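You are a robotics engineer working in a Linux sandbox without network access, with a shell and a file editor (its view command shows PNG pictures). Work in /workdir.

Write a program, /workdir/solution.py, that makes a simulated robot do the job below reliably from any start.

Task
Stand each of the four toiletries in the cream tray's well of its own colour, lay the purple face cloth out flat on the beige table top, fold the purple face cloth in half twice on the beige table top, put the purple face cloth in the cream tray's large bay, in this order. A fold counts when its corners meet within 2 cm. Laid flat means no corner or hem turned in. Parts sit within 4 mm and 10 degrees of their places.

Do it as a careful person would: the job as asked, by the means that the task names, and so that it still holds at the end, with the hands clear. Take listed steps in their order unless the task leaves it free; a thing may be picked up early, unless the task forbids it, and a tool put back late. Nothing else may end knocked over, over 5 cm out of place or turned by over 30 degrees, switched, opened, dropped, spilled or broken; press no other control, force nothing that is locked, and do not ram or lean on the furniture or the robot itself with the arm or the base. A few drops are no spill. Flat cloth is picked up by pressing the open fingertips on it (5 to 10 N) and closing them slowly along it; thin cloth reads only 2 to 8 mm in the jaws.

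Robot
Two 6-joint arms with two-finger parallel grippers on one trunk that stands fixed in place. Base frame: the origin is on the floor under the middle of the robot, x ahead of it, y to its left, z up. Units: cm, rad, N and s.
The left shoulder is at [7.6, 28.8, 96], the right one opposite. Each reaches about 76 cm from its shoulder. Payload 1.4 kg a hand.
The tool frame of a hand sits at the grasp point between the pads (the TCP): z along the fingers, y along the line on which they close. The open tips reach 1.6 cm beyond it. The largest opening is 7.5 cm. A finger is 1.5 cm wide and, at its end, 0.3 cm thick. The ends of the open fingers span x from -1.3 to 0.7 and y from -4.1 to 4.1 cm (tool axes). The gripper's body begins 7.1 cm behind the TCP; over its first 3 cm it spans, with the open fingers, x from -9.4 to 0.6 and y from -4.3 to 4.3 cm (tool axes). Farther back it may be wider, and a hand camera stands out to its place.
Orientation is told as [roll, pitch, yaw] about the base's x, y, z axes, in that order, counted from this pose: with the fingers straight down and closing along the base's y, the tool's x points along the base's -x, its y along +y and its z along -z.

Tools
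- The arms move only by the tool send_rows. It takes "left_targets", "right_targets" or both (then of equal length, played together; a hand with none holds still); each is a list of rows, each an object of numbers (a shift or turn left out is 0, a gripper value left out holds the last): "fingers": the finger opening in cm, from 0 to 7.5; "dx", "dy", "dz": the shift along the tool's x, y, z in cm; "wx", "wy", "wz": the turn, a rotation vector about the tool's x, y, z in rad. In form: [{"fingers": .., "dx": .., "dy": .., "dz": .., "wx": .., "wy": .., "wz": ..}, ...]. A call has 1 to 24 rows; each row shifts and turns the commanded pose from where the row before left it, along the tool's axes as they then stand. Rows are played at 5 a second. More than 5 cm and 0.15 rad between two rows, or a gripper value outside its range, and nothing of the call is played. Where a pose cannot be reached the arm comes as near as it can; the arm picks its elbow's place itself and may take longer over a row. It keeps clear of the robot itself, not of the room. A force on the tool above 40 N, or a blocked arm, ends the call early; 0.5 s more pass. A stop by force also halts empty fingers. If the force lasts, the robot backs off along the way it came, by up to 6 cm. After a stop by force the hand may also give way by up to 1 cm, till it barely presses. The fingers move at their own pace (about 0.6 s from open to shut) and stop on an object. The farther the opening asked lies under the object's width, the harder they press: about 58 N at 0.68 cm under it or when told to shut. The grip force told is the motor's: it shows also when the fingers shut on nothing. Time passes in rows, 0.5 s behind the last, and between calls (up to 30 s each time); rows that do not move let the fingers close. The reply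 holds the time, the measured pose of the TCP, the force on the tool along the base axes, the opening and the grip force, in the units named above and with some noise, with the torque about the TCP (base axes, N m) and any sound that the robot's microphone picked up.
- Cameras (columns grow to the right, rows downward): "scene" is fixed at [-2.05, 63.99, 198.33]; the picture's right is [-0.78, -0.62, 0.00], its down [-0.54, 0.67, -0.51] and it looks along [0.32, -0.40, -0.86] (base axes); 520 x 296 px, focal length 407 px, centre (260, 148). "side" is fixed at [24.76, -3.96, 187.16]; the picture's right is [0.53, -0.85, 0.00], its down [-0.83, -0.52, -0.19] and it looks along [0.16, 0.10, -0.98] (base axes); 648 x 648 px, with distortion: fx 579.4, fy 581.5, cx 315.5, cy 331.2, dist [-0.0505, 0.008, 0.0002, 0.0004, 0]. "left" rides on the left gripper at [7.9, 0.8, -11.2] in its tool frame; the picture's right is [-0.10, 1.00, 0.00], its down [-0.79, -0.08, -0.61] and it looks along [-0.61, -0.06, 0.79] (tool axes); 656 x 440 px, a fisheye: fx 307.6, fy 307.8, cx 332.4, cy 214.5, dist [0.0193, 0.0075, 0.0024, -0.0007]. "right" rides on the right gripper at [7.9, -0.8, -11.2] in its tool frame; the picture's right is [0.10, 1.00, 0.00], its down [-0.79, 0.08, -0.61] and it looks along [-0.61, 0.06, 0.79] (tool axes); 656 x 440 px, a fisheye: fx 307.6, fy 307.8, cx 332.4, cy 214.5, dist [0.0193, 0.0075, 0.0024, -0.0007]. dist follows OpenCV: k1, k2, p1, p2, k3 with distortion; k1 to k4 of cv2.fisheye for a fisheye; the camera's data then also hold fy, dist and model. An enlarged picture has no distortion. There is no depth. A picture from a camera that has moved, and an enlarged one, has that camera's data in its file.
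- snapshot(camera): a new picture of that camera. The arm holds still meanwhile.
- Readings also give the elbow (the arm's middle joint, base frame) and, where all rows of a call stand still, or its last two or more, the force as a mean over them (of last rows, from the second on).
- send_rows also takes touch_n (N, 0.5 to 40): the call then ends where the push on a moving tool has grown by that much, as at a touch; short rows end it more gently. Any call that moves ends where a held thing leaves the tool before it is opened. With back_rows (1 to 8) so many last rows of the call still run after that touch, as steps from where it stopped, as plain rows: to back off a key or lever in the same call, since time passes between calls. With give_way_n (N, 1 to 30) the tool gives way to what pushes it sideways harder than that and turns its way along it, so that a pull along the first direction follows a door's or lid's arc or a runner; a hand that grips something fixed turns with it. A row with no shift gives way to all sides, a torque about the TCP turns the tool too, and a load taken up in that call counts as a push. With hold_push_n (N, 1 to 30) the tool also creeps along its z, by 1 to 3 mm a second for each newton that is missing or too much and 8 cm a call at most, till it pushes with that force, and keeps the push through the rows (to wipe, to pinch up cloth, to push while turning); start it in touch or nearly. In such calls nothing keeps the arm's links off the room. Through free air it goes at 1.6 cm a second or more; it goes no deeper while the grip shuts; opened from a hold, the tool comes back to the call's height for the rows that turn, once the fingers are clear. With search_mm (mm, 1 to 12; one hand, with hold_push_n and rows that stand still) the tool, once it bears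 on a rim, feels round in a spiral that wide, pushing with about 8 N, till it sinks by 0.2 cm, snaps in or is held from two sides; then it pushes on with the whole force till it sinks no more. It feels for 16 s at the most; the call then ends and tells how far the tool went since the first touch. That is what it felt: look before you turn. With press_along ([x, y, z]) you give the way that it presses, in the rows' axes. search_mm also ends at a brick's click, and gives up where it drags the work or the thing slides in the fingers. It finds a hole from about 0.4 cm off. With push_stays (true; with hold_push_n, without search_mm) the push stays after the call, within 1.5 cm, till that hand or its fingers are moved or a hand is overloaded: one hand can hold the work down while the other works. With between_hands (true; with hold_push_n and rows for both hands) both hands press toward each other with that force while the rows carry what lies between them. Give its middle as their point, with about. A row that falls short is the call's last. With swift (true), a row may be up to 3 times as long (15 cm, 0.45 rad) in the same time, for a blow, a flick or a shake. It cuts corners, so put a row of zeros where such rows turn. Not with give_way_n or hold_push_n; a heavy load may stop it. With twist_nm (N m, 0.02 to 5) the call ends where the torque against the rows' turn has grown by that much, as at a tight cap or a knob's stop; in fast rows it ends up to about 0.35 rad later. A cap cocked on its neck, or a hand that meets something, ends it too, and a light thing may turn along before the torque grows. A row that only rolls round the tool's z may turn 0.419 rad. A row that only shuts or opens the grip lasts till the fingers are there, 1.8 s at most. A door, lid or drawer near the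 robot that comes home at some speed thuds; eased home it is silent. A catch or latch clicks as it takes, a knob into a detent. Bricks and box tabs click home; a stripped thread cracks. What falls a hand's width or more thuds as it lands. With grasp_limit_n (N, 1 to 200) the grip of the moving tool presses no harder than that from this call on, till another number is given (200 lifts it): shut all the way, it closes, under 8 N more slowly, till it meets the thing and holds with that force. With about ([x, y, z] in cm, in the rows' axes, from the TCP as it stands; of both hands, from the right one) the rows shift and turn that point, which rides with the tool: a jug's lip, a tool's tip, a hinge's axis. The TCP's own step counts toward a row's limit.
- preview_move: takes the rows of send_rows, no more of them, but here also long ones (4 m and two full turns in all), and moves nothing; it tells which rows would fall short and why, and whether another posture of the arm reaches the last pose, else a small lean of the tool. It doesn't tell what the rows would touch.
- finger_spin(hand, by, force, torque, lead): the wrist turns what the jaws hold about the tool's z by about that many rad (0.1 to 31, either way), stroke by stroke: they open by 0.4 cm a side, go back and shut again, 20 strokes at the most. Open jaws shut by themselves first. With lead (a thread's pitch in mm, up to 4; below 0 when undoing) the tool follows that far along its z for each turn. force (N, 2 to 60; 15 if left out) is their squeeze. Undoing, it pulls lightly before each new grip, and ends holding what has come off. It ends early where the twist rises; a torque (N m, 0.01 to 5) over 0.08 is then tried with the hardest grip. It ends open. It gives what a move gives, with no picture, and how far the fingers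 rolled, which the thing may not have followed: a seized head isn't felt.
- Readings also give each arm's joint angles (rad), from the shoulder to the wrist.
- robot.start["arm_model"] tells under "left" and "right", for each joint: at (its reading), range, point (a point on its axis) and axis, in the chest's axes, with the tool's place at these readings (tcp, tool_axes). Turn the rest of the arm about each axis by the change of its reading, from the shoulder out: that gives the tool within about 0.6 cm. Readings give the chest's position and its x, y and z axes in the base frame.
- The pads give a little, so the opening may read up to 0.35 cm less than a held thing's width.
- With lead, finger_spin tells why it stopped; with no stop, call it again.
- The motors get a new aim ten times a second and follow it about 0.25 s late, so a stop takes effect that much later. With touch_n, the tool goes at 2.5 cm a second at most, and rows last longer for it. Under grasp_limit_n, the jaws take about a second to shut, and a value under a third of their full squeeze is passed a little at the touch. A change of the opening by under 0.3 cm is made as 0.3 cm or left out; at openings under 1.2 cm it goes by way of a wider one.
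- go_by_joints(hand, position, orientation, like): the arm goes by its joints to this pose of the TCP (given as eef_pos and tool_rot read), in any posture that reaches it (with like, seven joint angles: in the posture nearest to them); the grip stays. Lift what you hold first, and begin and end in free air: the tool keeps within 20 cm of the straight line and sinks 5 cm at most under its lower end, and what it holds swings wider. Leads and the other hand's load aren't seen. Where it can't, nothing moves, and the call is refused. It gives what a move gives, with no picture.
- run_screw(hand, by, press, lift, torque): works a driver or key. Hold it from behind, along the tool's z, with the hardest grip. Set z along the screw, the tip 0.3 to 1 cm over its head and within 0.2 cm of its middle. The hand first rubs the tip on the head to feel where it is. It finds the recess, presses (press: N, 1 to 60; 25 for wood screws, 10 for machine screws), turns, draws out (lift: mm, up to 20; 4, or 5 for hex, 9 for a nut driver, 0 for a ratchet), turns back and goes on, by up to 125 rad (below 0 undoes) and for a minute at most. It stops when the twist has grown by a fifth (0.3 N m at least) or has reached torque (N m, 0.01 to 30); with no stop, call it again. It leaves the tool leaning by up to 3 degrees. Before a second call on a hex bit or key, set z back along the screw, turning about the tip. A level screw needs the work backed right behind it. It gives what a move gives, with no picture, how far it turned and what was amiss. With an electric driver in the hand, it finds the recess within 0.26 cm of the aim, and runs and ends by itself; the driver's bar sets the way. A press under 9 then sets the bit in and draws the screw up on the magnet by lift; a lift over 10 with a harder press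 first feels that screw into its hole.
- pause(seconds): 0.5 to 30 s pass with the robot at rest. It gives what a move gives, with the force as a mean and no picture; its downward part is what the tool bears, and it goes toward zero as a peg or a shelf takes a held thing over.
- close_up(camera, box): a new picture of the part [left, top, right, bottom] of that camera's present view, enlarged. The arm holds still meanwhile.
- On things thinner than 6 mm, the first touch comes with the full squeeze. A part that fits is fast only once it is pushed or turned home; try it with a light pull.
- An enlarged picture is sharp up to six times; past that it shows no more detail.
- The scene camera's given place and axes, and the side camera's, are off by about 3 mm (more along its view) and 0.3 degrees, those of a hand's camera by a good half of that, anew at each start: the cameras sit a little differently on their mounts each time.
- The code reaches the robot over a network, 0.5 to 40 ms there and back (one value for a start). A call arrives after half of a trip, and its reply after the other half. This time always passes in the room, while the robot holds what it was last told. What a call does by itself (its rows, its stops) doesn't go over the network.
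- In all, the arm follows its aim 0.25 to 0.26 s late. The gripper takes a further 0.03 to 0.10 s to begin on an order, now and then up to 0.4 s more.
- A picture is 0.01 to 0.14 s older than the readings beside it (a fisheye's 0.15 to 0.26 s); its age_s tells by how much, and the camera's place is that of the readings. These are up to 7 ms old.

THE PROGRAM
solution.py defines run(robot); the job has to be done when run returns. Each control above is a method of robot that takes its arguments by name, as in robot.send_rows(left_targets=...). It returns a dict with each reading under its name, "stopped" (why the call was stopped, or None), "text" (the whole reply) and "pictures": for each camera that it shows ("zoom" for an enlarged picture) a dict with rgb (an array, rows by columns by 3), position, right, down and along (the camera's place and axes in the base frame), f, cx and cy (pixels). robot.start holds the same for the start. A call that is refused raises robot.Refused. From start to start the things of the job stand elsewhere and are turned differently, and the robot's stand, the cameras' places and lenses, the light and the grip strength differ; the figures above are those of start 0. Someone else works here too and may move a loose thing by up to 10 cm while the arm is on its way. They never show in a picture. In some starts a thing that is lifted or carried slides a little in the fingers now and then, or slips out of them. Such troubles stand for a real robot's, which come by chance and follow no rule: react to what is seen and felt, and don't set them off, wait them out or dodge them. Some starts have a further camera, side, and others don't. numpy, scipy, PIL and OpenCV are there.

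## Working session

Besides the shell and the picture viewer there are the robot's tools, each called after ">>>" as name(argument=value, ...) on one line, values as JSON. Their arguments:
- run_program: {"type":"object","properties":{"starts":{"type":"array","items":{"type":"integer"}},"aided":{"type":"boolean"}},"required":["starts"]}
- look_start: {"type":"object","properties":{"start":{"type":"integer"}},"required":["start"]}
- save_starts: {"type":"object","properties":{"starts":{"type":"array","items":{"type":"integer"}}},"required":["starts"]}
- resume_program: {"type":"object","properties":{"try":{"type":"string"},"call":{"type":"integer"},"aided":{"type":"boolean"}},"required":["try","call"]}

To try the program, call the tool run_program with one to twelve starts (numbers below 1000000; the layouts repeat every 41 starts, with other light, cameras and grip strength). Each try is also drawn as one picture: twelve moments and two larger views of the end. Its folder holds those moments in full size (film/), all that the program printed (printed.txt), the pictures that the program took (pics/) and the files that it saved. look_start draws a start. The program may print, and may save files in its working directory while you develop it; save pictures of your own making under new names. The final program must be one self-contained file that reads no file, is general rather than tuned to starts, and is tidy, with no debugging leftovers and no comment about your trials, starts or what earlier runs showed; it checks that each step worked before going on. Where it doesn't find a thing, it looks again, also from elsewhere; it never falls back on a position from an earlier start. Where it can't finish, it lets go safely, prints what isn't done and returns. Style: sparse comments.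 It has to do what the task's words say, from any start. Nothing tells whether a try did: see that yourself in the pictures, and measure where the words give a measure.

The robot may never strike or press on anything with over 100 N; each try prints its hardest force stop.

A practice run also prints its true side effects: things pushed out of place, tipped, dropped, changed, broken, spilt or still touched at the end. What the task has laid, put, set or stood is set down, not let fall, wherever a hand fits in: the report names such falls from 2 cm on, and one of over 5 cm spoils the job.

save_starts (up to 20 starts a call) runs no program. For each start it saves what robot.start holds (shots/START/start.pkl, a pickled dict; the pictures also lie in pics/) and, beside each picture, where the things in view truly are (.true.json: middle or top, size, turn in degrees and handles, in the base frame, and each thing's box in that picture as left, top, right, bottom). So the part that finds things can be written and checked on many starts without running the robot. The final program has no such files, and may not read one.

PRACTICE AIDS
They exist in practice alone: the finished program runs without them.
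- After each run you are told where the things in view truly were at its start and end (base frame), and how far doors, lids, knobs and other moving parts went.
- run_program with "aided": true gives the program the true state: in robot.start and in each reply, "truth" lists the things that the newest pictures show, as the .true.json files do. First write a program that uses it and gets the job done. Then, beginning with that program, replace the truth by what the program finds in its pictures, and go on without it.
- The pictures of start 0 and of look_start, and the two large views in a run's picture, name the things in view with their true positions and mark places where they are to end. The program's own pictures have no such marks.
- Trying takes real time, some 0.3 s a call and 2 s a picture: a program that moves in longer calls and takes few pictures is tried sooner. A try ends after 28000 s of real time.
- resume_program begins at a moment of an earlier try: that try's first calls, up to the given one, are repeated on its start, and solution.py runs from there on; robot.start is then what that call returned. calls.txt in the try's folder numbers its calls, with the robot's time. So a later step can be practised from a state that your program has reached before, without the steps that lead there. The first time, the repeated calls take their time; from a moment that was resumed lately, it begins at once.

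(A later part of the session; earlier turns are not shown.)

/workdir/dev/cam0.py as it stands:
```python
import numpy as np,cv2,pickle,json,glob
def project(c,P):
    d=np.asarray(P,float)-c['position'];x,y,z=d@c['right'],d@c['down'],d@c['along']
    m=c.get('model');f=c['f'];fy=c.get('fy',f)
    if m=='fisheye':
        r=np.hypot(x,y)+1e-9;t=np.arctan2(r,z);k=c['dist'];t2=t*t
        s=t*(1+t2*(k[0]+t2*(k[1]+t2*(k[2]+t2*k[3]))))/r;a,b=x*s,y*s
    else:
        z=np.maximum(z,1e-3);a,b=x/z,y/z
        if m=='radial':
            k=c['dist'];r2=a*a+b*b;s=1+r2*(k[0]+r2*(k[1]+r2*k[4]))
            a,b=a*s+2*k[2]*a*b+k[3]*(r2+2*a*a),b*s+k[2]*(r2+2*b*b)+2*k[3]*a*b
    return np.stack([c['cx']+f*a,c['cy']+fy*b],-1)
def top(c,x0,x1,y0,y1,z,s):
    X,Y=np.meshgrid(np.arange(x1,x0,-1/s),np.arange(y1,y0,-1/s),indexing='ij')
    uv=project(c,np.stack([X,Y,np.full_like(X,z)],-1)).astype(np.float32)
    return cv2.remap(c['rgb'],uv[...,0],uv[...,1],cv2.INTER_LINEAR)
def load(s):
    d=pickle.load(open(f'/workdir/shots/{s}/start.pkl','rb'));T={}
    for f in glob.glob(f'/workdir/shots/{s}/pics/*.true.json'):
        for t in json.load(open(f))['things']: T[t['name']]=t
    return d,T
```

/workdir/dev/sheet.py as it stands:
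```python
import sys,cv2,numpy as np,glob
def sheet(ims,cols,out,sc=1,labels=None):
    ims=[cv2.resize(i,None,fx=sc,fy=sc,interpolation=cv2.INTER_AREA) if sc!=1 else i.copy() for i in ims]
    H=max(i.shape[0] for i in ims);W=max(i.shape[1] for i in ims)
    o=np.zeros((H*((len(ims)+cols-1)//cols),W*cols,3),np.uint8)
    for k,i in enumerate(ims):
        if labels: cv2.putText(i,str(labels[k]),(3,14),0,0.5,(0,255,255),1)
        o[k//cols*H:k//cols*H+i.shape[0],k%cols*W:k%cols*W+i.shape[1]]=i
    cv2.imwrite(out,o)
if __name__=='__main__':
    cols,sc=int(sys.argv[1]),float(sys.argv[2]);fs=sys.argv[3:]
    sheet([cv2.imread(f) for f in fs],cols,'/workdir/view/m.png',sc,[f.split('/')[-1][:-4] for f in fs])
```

```bash
cd /workdir && cp -r src old/src_ctx9 && cat dev/fakecloth.py && sed -n 1,80p dev/fake.py && cat mk.sh dev/lib.py
```

```text
src=open('/workdir/dev/fake.py').read().split("if __name__")
exec(src[0])
RealOutline=Outline
class FO:
    found=True
    def __init__(s,P):
        P=np.array(P,float);s.ring=np.concatenate([np.linspace(a,b,int(norm(b-a)/.2),endpoint=False) for a,b in zip(P,np.roll(P,-1,0))]);s.seen=np.ones(len(s.ring),bool);s.centre=P.mean(0);s.area=cv2.contourArea(P.astype(np.float32))
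        s.corners=[Corner(s.ring,s.seen,norm(s.ring-p).argmin(),.2) for p in P]
    nearest=Outline.nearest;box=Outline.box
def fsetup(k):
    rb,bot,l=setup(k);W=bot.world;W.loose={};W.filled=set(TOILETRIES)
    bot.look=lambda a:V;bot.enlarge=lambda *a:V
    send=bot.send
    def s2(rows,**k):
        for r in rows.values():
            for x in r:
                if x.get('fingers')==0:x['fingers']=1.0
        return send(rows,**k)
    bot.send=s2
    bot.play({bot.left:[(np.array([26,36,98.]),tool(0.))],bot.right:[(np.array([20,-30,98.]),tool(0.))]})
    return rb,bot,l
hem_shift=lambda *a:0.0
if __name__=='__main__':
  for k in map(int,sys.argv[1:]) if sys.argv[1:] else range(41):
    rb,bot,l=fsetup(k);W=bot.world;C=np.array(l['cloth'])[:,:2];cl=Cloth(bot,C.mean(0));t0=time.time()
    out=['%.1f'%best_place(bot,W.pose('red'))[0]]
    def wrapm(obj,name,tag):
        f=getattr(obj,name)
        def g(*a):
            out.append(tag(*a));return f(*a)
        setattr(obj,name,g)
    lean=lambda R:'%d'%np.degrees(np.arccos(min(1,-R[2,2])))
    wrapm(cl.tray,'slide',lambda g:'slide%s'%(g-W.pose('red'))[:2].round())
    wrapm(cl.flattener,'spread',lambda *a:'spread');wrapm(cl.flattener,'draw_over',lambda *a:'draw'+'H'*int(a[2]))
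    wrapm(cl.folder,'first_fold',lambda o,g,s:'F1(%s)'%','.join(lean(R) for _,R in g.values()))
    wrapm(cl.folder,'second_fold',lambda p:'F2(%s%s%+d)'%(p[1].name[0],lean(p[5]),p[3][1].round()))
    wrapm(cl.folder,'stow',lambda p:'stow(%s%s in%d body%d R%s c%.1f)'%(p[1].name[0],lean(p[4]),np.degrees(bearing(p[3])),np.degrees(bearing(p[6])),lean(p[7]),p[0]))
    try:
        cl.tray.make_room(FO([C[3],C[2],C[1],C[0]+[0,6]]));p=best_place(bot,W.pose('red'))[1]
        cl.tray.make_room(FO(np.array([[-1,-1],[1,-1],[1,1],[-1,1]])*14.75+p))
    except Trouble as e:out.append('TROUBLE '+str(e))
    cl.tray.slides=9
    room,p=best_place(bot,W.pose('red'));out.append('%.1f'%room);h=14.75
    sq=np.array([[-1,-1],[1,-1],[1,1],[-1,1]])
    def shapes():
        yield [C[3],C[2],C[1],C[0]+[0,6]]
        yield np.array([[2,14],[-1,-14],[16,-14],[20,0]])+p
        yield np.array([[-1,-1],[1,-1],[1,.8],[-.5,1]])*h+p
        yield sq*h+p
        yield sq*[7.6,h]+p-[7.1,0]
        yield sq*7.8+p-[7.1,0]+[0,7*np.sign(cl.open_corners[0][1]-p[1])]
        yield sq*7.8+placed(W.pose('kit'),[BAY_X,0])
    for P in shapes():
        o=FO(P);Outline=lambda *a,**k:o
        try:
            cl.centre=o.centre
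            if cl.step():out.append('DONE')
        except Trouble as e:out.append('TROUBLE '+str(e))
    try:
        for _ in range(2):cl.tray.put_back()
        bot.park(*bot.arms)
    except Trouble as e:out.append('TROUBLE '+str(e))
    print(k,p,*out,round(rb.t),'%.0fs'%(time.time()-t0),flush=True)
# kinematic stand-in: no pictures, world from a saved layout; for testing the planners
exec(open('/workdir/dev/lib.py').read())
def trace(*a):pass
LL=pickle.load(open('/workdir/dev/layouts.pkl','rb'))
N=dict(blue='shower gel bottle',orange='shampoo bottle',pink='hand cream jar',green='deodorant stick')
from cam0 import load as load_start
class Fake:
    class Refused(Exception):pass
    def __init__(s,k):
        s.start,s.T=load_start(k);s.r=dict(s.start);s.r['stopped']=None;s.A={n:Arm(n,s.start,World([60,25])) for n in('left','right')};s.t=0;s.n=0
    def send_rows(s,**k):
        for n,a in s.A.items():
            rows=k.get(n+'_targets')
            if not rows:continue
            assert len(rows)<=24
            a.read(s.r);p,R=a.read_p,a.read_R
            for r in rows:
                d=np.array([r.get(x,0.) for x in('dx','dy','dz')]);w=np.array([r.get(x,0.) for x in('wx','wy','wz')]);assert norm(d)<=5 and norm(w)<=.15
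                p=p+R@d;R=R@turn(w)
                if 'fingers' in r:s.r[n+'_opening']=r['fingers']
            q,m=a.kin.inverse(p,R);assert m>-.02,(n,p,m)
            s.r[n+'_eef_pos']=p;s.r[n+'_tool_rot']=Rotation.from_matrix(R@DOWN).as_euler('xyz');s.r[n+'_joint angles']=np.insert(q,2,0);L=len(rows)
        s.t+=L*.2+.5;s.n+=1;return s.r
def setup(k):
    rb=Fake(k);bot=Bot(rb);W=bot.world;l=LL[k%41];W.put('table',[*l['table'][:2],0]);W.put('kit',[*l['tray'][:2],rad(l['tray'][2])]);W.put('red',[*l['red'][:2],rad(l['red'][2])])
    W.leaflet=np.r_[l['leaf'][:2],rad(l['leaf'][2])];red=W.pose('red')
    for c,o in zip(('blue','orange','pink','green'),((4,4),(-4,4),(-4,-4),(4,-4))): W.loose[c]=lifted(placed(red,o),74.4),UP
    play=bot.play
    def unpressed(*a,**k):k['press']=False;return play(*a,**k)
    bot.play=unpressed
    return rb,bot,l
class V:confirms={'kit','red'}
if __name__=='__main__':
  for k in map(int,sys.argv[1:]) if sys.argv[1:] else range(41):
    rb,bot,l=setup(k);W=bot.world;job=Toiletries(bot);job.note=lambda v:None;bot.look=lambda a:V;job.measure=lambda *a:None;job.has_slid=lambda *a:False;t0=time.time()
    C=np.array(l['cloth'])[:,:2];job.cloth=np.array([a+(b-a)*t for a in C for b in C for t in(0,.25,.5)])
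    find_toiletry=lambda v,c,w,f,r,ly:w.loose[c];is_seated=lambda *a:True
    g0=bot.grip
    def grip(arms,o,rest=1):
        g0(arms,o,rest)
        if rest==3: arms[0].opening=rb.r[arms[0].name+'_opening']=(o+.9)/CAP_SHARE-.1
    bot.grip=grip;out=[]
    def trace(kind,b,*a):
        if kind=='carry':out.append(a[0][0]+a[1][0].upper()+'%d'%a[4]+('' if norm(a[2]-W.seat(a[0]))<1 else str(a[2][:2].astype(int))))
        if kind=='trouble':out.append('TROUBLE '+str(a[0]))
    try:
        job.survey()
        for _ in range(10):
            if job.step():break
        bot.park(*bot.arms)
    except Trouble as e: out.append('TROUBLE '+str(e))
    print(k,' '.join(out),round(rb.t),rb.n,'%.0fs'%(time.time()-t0),flush=True)
#!/bin/bash
cd /workdir; cat src/[a-w]_*.py src/x_trace.py "$@" > solution.py; python3 -m py_compile solution.py && wc -l solution.py
import sys,glob,pickle,time
sys.path[:0]=['/workdir/dev']
from sheet import sheet
for _f in sorted(glob.glob('/workdir/src/[a-w]_*.py')): exec(compile(open(_f).read(),_f,'exec'))
np.set_printoptions(suppress=True,linewidth=220,precision=2)


def load_view(f):
    d=pickle.load(open(f,'rb'));p=dict(d['pic']);p['rgb']=cv2.imdecode(p['rgb'],1)[:,:,::-1].copy()
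    p['position']=d['origin'];p['right'],p['down'],p['along']=d['axes'].T
    v=View(p,d['tint']);W=World([60,25]);W.x=d['x'];W.known=d['known'];W.filled=d['filled'];W.loose=d.get('loose') or {c:(f,UP) for c,f in d.get('standing',{}).items() if c not in d['filled']};W.leaflet=d.get('leaflet')
    return v,W,d
def show(imgs,cols=3,scale=1.0,name='m'):
    imgs=[cv2.resize(np.clip(i,0,255).astype(np.uint8),None,fx=scale,fy=scale,interpolation=cv2.INTER_AREA) for i in imgs]
    h=max(i.shape[0] for i in imgs);w=max(i.shape[1] for i in imgs);rows=-(-len(imgs)//cols);o=np.zeros((rows*h,cols*w,3),np.uint8)
    for k,i in enumerate(imgs):o[k//cols*h:k//cols*h+i.shape[0],k%cols*w:k%cols*w+i.shape[1]]=i if i.ndim==3 else i[...,None]
    cv2.imwrite('/workdir/view/%s.png'%name,o[:,:,::-1])
def draw(o,C=None,size=300,half=24,marks=()):
    g=np.stack(np.meshgrid(np.linspace(half,-half,size),np.linspace(half,-half,size)),-1)[...,::-1]+o.centre
    im=np.zeros((size,size,3))
    for v in o.views[::-1]:
        s=v.at(v.raw,lifted(g,74.3));ok=np.isfinite(s[...,0])&((v.at(v.hidden,lifted(g,74.3))<.5)|(im.sum(2)==0));im[ok]=s[ok]
    im=im.astype(np.uint8).copy();px=lambda p:tuple(((half-(np.array(p)[:2]-o.centre))[::-1]*size/2/half).astype(int).tolist())
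    for p,s in zip(o.ring[::3],o.seen[::3]):im[min(max(px(p)[1],0),size-1),min(max(px(p)[0],0),size-1)]=(0,255,0) if s else (255,0,0)
    for c in o.corners:cv2.circle(im,px(c.at),3,(0,255,255),1);cv2.putText(im,'%.0f'%(10*c.squareness),px(c.at-3*c.inward),0,.4,(0,0,0),1)
    if C is not None:
        for i,p in enumerate(C):cv2.circle(im,px(p),2,(255,255,0),-1);cv2.putText(im,str(i),px(np.array(p[:2])+[.5,-.7]),0,.35,(255,255,0),1)
    for p in marks:cv2.drawMarker(im,px(p),(255,0,0),1,8,1)
    return im


def raw_view(f):
    """view with its read pose, arm with its readings, and the saved record"""
    import re,os
    v,W,d=load_view(f);run=os.path.dirname(f);n=int(f[-7:-4])
    line=[l for l in open(run+'/log.txt') if ' look %d '%n in l][0];sl=np.radians(np.array(re.search(r'sl \[(.*?)\]',line).group(1).split(),float))
    start=pickle.load(open('/workdir/shots/%d/start.pkl'%(int(run.split('start')[1])%41),'rb'));arm=Arm(d['arm'],start,W);k=W.SLOT[d['arm']];x=W.x
    arm.slack=sl;p,R=d['pose'];arm.read_p,arm.read_R=p,R
    for _ in range(3):
        arm.read_q=arm.kin.inverse(arm.read_p,arm.read_R)[0];s,r=arm.error(arm.read_q,x[k:k+6],sl);arm.read_p,arm.read_R=p-s,r.T@R
    v.read_origin=arm.read_p+arm.read_R@(R.T@(v.origin-p)-x[k+9:k+12]);v.read_axes=arm.read_R@turn(x[k+6:k+9]).T@R.T@v.axes
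    arm.held=d['held'];return v,arm,W,d
```

```bash
cd /workdir && cat src/g_toiletries.py
```

```text
def grip_length(colour):
    return max(TOILETRIES[colour][1] - 3.0, 3.7)


def upright(axis):
    return axis[2] > 0.8


def holds(colour, standing):
    """The ways to hold a toiletry: the fingers' angles to its axis, and its foot in tool axes."""
    if standing:
        leans, grip, deep = rad(np.arange(0, 56, 5)), grip_length(colour), 0.0
    else:
        leans, grip, deep = rad(np.r_[-140:-34:5, 35:141:5]), grip_length(colour) - 0.6, max(2.3 - TOILETRIES[colour][0], 0)
    return leans, np.c_[grip * np.sin(leans), 0 * leans, grip * np.cos(leans) + deep]


class Toiletries:
    """Finds the four toiletries and stands them in their wells."""

    def __init__(self, bot):
        self.bot, self.world = bot, bot.world
        self.cloth = np.zeros((0, 2))
        self.lost_at, self.failures = {}, collections.Counter()

    def missing(self):
        held = {arm.held[0] for arm in self.bot.arms if arm.held}
        return set(TOILETRIES) - set(self.world.toiletries()) - held

    def note(self, view, lying=False):
        world = self.world
        for colour in sorted(self.missing() | {c for c, (_, axis) in world.loose.items() if upright(axis)}):
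            found = find_toiletry(view, colour, world)
            if found is None and lying and colour not in world.loose:
                found = find_toiletry(view, colour, world, lying=True)
            if found is not None:
                world.loose[colour] = found
        v, u = np.nonzero(grown(view.colour('purple'), -4)[::4, ::4])
        xy = view.on_plane(np.c_[u, v] * 4.0, TABLE_Z + 1)
        self.cloth = np.r_[self.cloth, xy[(world.on_table(xy) > 0) & (norm(xy - view.origin[:2]) < 45)][::5]]

    def survey(self):
        bot, world, left, right = self.bot, self.world, self.bot.left, self.bot.right
        bot.move(right, right.pose[0] + [-5, 0, 1])
        bot.play({left: [(np.array([26, 26, 98.0]), tool(0.0)), (np.array([21, 45, 98.0]), tool(0.0))],
                  right: [(np.array([19, -33, 98.0]), tool(0.0)), (np.array([20, -22, 98.0]), tool(0.4))]}, rest=2)
        views = [bot.look(arm) for arm in bot.arms]
        for turned, ahead in ((0.0, 13), (-0.8, 14), (0.8, 16)):
            targets = {arm: world.pose(name)[:2] if name in world.known else before_it
                       for arm, name, before_it in ((left, 'kit', [42, 45]), (right, 'red', [34, -12]))}
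            views += bot.watch(targets, turned, ahead)
        world.leaflet = find_leaflet(views + bot.room_views[:1], world.pose('table'))
        for view in views:
            self.note(view)

    def hunt(self):
        """Looks over the table from place after place till everything is found."""
        for turned in (0.0, 0.7, -0.7):
            views = self.bot.scan([self.lost_at[c] for c in sorted(self.missing()) if c in self.lost_at], turned)
            while self.missing() or 'kit' not in self.world.known:
                view = next(views, None)
                if view is None:
                    break
                self.note(view, lying=True)
        if self.missing() or 'kit' not in self.world.known:
            raise Hopeless('not found: ' + (', '.join(f'the {c} toiletry' for c in sorted(self.missing())) or 'the cream tray'))

    def stances(self, arm, colour, goal, leans, feet, spare, stretch=0.0):
        """For each way of holding the toiletry, the cost and the best pose of the hand when the toiletry is at `goal`."""
        foot, axis = goal
        if upright(axis):
            frame, spins = turn(arm.heading(foot) * UP), rad(np.arange(-135, 136, 15))
        else:
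            frame, spins = turn(bearing(axis) * UP) @ turn([0, math.acos(axis[2]), 0]), np.array([0, np.pi])
        R = frame @ tool(*np.meshgrid(spins, leans))
        p, opening = foot - apply(R, feet[:, None]), min(2 * TOILETRIES[colour][0] + spare, 7.5)
        gap = arm.room(p, R, opening, [colour], 0.95 - stretch)
        for up, elbow in ((3, 0.88), (7, 0.72)):
            if (gap > 0.15).any():
                gap[gap > 0.15] = np.minimum(gap[gap > 0.15], arm.room(p[gap > 0.15] + up * UP, R[gap > 0.15], opening, [colour], elbow - stretch))
        slant = np.arccos(np.clip(-R[..., 2, 2], -1, 1))
        cost = 1.5 / (np.clip(gap, 0.15, 2.0) + 0.3) + 0.3 * np.abs(wrap(facing(R) - arm.heading(foot)))
        cost = np.where((gap > 0.15) & (slant < 1.0), cost + 0.7 * np.abs(slant - 0.2) + 6 * np.maximum(slant - 0.55, 0), np.inf)
        best = np.arange(len(leans)), cost.argmin(1)
        return cost[best], p[best], R[best]

    def plans(self, colour, at, goals):
        """(cost, goal, the hand's pose at the pick, arm) for carrying the toiletry from `at` to these goals."""
        leans, feet = holds(colour, upright(at[1]))
        plans = []
        for arm in [arm for arm in self.bot.arms if norm(at[0][:2] - arm.kin.base) < 72]:
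            cost, p, R = self.stances(arm, colour, at, leans, feet, 2.4)
            k = np.nonzero(np.isfinite(cost))[0]
            for goal in [goal for goal in goals if len(k) and norm(goal[0][:2] - arm.kin.base) < 72]:
                total = cost[k] + self.stances(arm, colour, goal, leans[k], feet[k], 1.2)[0]
                plans.append((total.min() + 0.7 * self.failures[colour, arm.name], goal, (p[k[total.argmin()]], R[k[total.argmin()]]), arm))
        return [plan for plan in plans if np.isfinite(plan[0])]

    def bare_places(self, colour, near=(34, 6)):
        """Places between the arms with nothing about them, the best first."""
        world = self.world
        xy = np.stack(np.mgrid[29:53:3.0, -18:32:3.0], -1).reshape(-1, 2)
        room = np.minimum(world.clearance(lifted(xy, 75.0), [colour]), world.on_table(xy))
        room = np.minimum(room, box_distance(within(world.pose('kit'), xy), KIT_HALF))
        if len(self.cloth):
            room = np.minimum(room, norm(xy[:, None] - self.cloth).min(1))
        cost, places = np.where(room > 4, norm(xy - near) / 10 - np.minimum(room, 10), np.inf), []
        while len(places) < 4 and np.isfinite(cost.min()):
            places.append(xy[cost.argmin()])
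            cost[norm(xy - places[-1]) < 5] = np.inf
        return places

    def options(self, colour):
        """Plans into the well, else to a place from which it can be reached, else to lay the toiletry more handily."""
        at, seat = self.world.loose[colour], (self.world.seat(colour), UP)
        r, h, _ = TOILETRIES[colour]
        found = self.plans(colour, at, [seat]) if upright(at[1]) else []
        if any(plan[0] < 3.5 for plan in found):
            return found
        spots = [xy for xy in self.bare_places(colour) if not upright(at[1]) or norm(xy - at[0][:2]) > 7]
        for cost, goal, *rest in self.plans(colour, at, [(lifted(xy, TABLE_Z), UP) for xy in spots]):
            onward = min((plan[0] for plan in self.plans(colour, goal, [seat])), default=20)
            found.append((cost + onward + 0.4, goal, *rest))
        if not found and not upright(at[1]):
            goals = [(lifted(xy - a * h / 2, TABLE_Z + r), lifted(a, 0)) for xy in spots[:2] for a in circle(12)]
            found = [(cost + 8 + 3 * goal[1][:2] @ unit(goal[0][:2] - arm.kin.base), goal, grasp, arm)
                     for cost, goal, grasp, arm in self.plans(colour, at, goals)]
        return found

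    def choose(self):
        """The next toiletry and its plan; the short ones go first, so that the tall ones are not in their way."""
        options = []
        for rank, colour in enumerate(TOILETRIES):
            if colour in self.world.loose and not any(option[0] < 3.0 + 0.3 * rank for option in options):
                options += [(cost + 0.3 * rank, colour, *rest) for cost, *rest in self.options(colour)]
        if not options:
            self.world.loose.clear()
            raise Trouble('no toiletry can be reached')
        return min(options, key=lambda option: option[0])[1:]

    def lose(self, colour, xy):
        self.world.loose.pop(colour, None)
        self.world.filled.discard(colour)
        self.lost_at[colour] = xy[:2]

    def pick(self, arm, colour, grasp):
        bot, world = self.bot, self.world
        (r, h, _), (foot, axis), (p, R) = TOILETRIES[colour], world.loose[colour], grasp
        wide = min(2 * r + 2.4, 7.5)
        bot.go({arm: (lifted(p, foot[2] + (h + 3.5 if upright(axis) else r + 4.5)), R)}, fingers=wide, rest=2)
        seen = find_toiletry(bot.look(arm), colour, world, foot, 14, not upright(axis))
        if seen is None:
            self.lose(colour, foot)
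            raise Trouble(f'the {colour} one is not where it was')
        world.loose[colour] = seen
        if norm((seen[0] - foot)[:2]) > 1.5 or seen[1] @ axis < 0.97:
            raise Trouble(f'the {colour} one has moved')
        swing = turn(np.cross(axis, seen[1]) * UP)
        p, R = seen[0] + swing @ (p - foot), swing @ R
        if not bot.play({arm: [(lifted(p, arm.pose[0][2] - 0.7), R), (p, R)]}, step=2.0, rest=1):
            raise Trouble(f'met something at the {colour} one')
        if norm(arm.pose[0] - p) > 0.2:
            bot.settle(arm, p, R, 0.2)
        bot.grip([arm], 2 * r * CAP_SHARE - 0.9, rest=3)
        if abs(arm.opening - 2 * r + 0.1) > 0.45:
            bot.grip([arm], 7.5 if arm.opening > 2 * r else wide, rest=2)
            self.lose(colour, foot)
            raise Trouble(f'the fingers did not close on the {colour} one')
        arm.hold(colour, seen[0] + ((arm.pose[0] - seen[0] - seen[1] * grip_length(colour)) @ R[:, 1]) * R[:, 1], seen[1])
        del world.loose[colour]

    def measure(self, arm, view):
        """Finds how the toiletry sits in the fingers; it may have slid or swung in them."""
        colour, foot, axis = arm.load()
        if not arm.holds():
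            raise Trouble(f'the {colour} one has left the fingers')
        p, R = arm.pose
        fits = []
        for slid, swung in itertools.product((0, 0.7, 1.4, 2.1, -0.7), (0, -0.12, 0.12)):
            swing = turn(swung * R[:, 1])
            fit = fit_toiletry(view, colour, p + swing @ (foot - p) - slid * UP, swing @ axis, [0.3, 0.3, 0.3], 0.05, (FLANK, BASE, SHOULDER))
            fits.append((fit[2].sum() - 0.15 * norm(fit[0] - foot), *fit))
            if fits[0][3][[BASE, SHOULDER]].min() > 0.7 and fits[0][3][FLANK] > 0.3:
                break
        score, foot, axis, shares = max(fits, key=lambda f: f[0])
        trace('load', self.bot, arm, view, foot, axis, shares)
        if score > 1.0:
            arm.hold(colour, foot, axis)

    def stance(self, arm, goal):
        """The best axes for the hand that brings its load to `goal`, or None."""
        colour, foot, axis = arm.held
        for stretch in (0.0, 0.2):
            cost, _, R = self.stances(arm, colour, goal, np.array([math.atan2(-axis[0], -axis[2])]), foot[None], 1.2, stretch)
            if np.isfinite(cost[0]):
                return R[0]
        return None

    @staticmethod
    def bringing(arm, foot, axis, R):
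        """The tool pose nearest to the axes R at which the load has this foot and axis."""
        now = R @ arm.held[2]
        R = turn(unit(np.cross(now, axis)) * math.acos(min(now @ axis, 1.0))) @ R
        return foot - R @ arm.held[1], R

    def gate(self, arm, colour, R):
        """A pose near the well from which the camera sees its ring clear of the toiletry's foot."""
        r, seat = TOILETRIES[colour][0], self.world.seat(colour)
        sight = unit(R @ (arm.held[1] - CAMERA))
        across_sight = unit(np.cross(np.cross(sight, UP), sight))
        for up in (4.5, 6.5, 9, 12):
            shift = max(0.8 - (2 * r + 0.5) * sight[2] - (up - 1.75) * norm(sight[:2]), 0)
            pose = self.bringing(arm, seat + up * UP + shift * across_sight, UP, R)
            if arm.room(*pose, arm.opening, elbow=0.72, flying=True) > 0.7:
                return pose
        return self.bringing(arm, seat + 5.5 * UP, UP, R)

    def lower(self, arm, foot, axis, R):
        """Sets the load down; tells whether it got all the way."""
        self.bot.move(arm, *self.bringing(arm, foot + 0.5 * UP, axis, R), step=1.0, press=True)
        self.bot.move(arm, *self.bringing(arm, foot - 0.5 * UP, axis, R), step=0.5, rest=1, press=True)
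        return arm.load()[1][2] < foot[2] + 0.7

    def feel_for_well(self, arm, seat):
        down = arm.read_R.T @ -UP
        self.bot.send({arm: [{}] * 3}, hold_push_n=7, search_mm=6, press_along=down.tolist())
        arm.aim = None
        return arm.load()[1][2] < seat[2] + 0.7

    def let_go(self, arm):
        colour, foot, axis = arm.load()
        r, h, _ = TOILETRIES[colour]
        self.bot.move(arm, arm.pose[0] - 0.1 * UP)
        self.bot.grip([arm], 2 * r + 1.2, rest=2)
        arm.held = None
        self.bot.rise({arm: foot[2] + (h + 3.5 if upright(axis) else r + 4.5)}, step=2.5, rest=2)
        return self.bot.look(arm)

    def line_up(self, arm, colour, R):
        """Brings the load just over its ring; False if it has left the fingers or the tray has moved."""
        bot, world = self.bot, self.world
        bot.go({arm: self.bringing(arm, world.seat(colour) + 3.6 * UP, UP, R)}, rest=0)
        for _ in range(3):
            goal = lifted(world.seat(colour), RING_Z + 0.7)
            bot.settle(arm, *self.bringing(arm, goal, UP, R), 0.07)
            bot.look(arm)
            if not arm.holds() or norm((world.seat(colour) - goal)[:2]) > 1.2:
                return False
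            if norm((arm.load()[1] - world.seat(colour))[:2]) < 0.1:
                break
        return True

    def insert(self, arm):
        bot, world, colour = self.bot, self.world, arm.held[0]
        for attempt in range(5):
            seat = world.seat(colour)
            R = self.stance(arm, (seat, UP))
            if R is None:
                break
            bot.make_way(arm, seat)
            bot.go({arm: self.gate(arm, colour, R)}, rest=2)
            view = bot.look(arm)
            self.measure(arm, view)
            if 'kit' not in view.confirms and attempt % 2 == 0:
                bot.watch({arm: world.pose('kit')[:2]})
                continue
            if norm(world.seat(colour) - seat) > 2 or not (self.line_up(arm, colour, R) or attempt == 4):
                continue
            if self.lower(arm, world.seat(colour), UP, R) or self.feel_for_well(arm, world.seat(colour)):
                world.filled.add(colour)
                if not is_seated(self.let_go(arm), colour, world):
                    self.check_wells([colour])
                return
            bot.rise({arm: arm.pose[0][2] + 2})
        raise Trouble(f'the {colour} one does not go into its well')

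    def set_down(self, arm, goal):
        (foot, axis), colour = goal, arm.held[0]
        R = self.stance(arm, goal)
        if R is None:
            raise Trouble(f'the {colour} one cannot be set down there')
        self.bot.make_way(arm, foot)
        self.bot.go({arm: self.bringing(arm, foot + 3 * UP, axis, R)}, rest=2)
        self.measure(arm, self.bot.look(arm))
        self.lower(arm, foot, axis, R)
        self.world.loose[colour] = goal
        seen = find_toiletry(self.let_go(arm), colour, self.world, foot, 5, not upright(axis))
        self.world.loose[colour] = seen or goal

    def put_aside(self, arm):
        """Sets the load down on a bare place, upright if the hold allows it."""
        colour, _, axis = arm.load()
        r, h, _ = TOILETRIES[colour]
        spots = self.bare_places(colour)
        goals = [(lifted(xy, TABLE_Z), UP) for xy in spots]
        goals += [(lifted(xy - a * h / 2, TABLE_Z + r), lifted(a, 0)) for xy in spots for a in circle(12)]
        goal = next((goal for goal in goals if self.stance(arm, goal) is not None), None)
        if goal is None:
            raise Trouble(f'no place to set the {colour} one down')
        self.set_down(arm, goal)

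    def check_wells(self, colours):
        """Looks at the wells from up to three sides, and takes a toiletry that none shows seated for lost."""
        for turned in (0.0, 0.9, -0.9):
            if colours:
                view, = self.bot.watch({self.bot.left: np.mean([self.world.seat(c)[:2] for c in colours], 0)}, turned, 15)
                colours = [c for c in colours if not is_seated(view, c, self.world)]
        for colour in colours:
            self.lose(colour, self.world.seat(colour))
        return not colours

    def step(self):
        """Does the next thing; True once all four stand in their wells."""
        for arm in self.bot.arms:
            if arm.held and not arm.holds():
                self.lose(arm.held[0], arm.pose[0])
                arm.held = None
            elif arm.held:
                self.put_aside(arm)
        if len(self.world.filled) == len(TOILETRIES):
            return self.check_wells(sorted(TOILETRIES))
        self.hunt()
        colour, goal, grasp, arm = self.choose()
        trace('carry', self.bot, colour, arm.name, goal[0], goal[1], np.degrees(np.arccos(-grasp[1][2, 2])))
        to_well = norm(goal[0] - self.world.seat(colour)) < 1
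        self.failures[colour, arm.name] += 1
        self.bot.make_way(arm, grasp[0], goal[0])
        self.pick(arm, colour, grasp)
        if to_well:
            self.insert(arm)
        else:
            self.set_down(arm, goal)
        self.failures[colour, arm.name] -= 1
        return False
```

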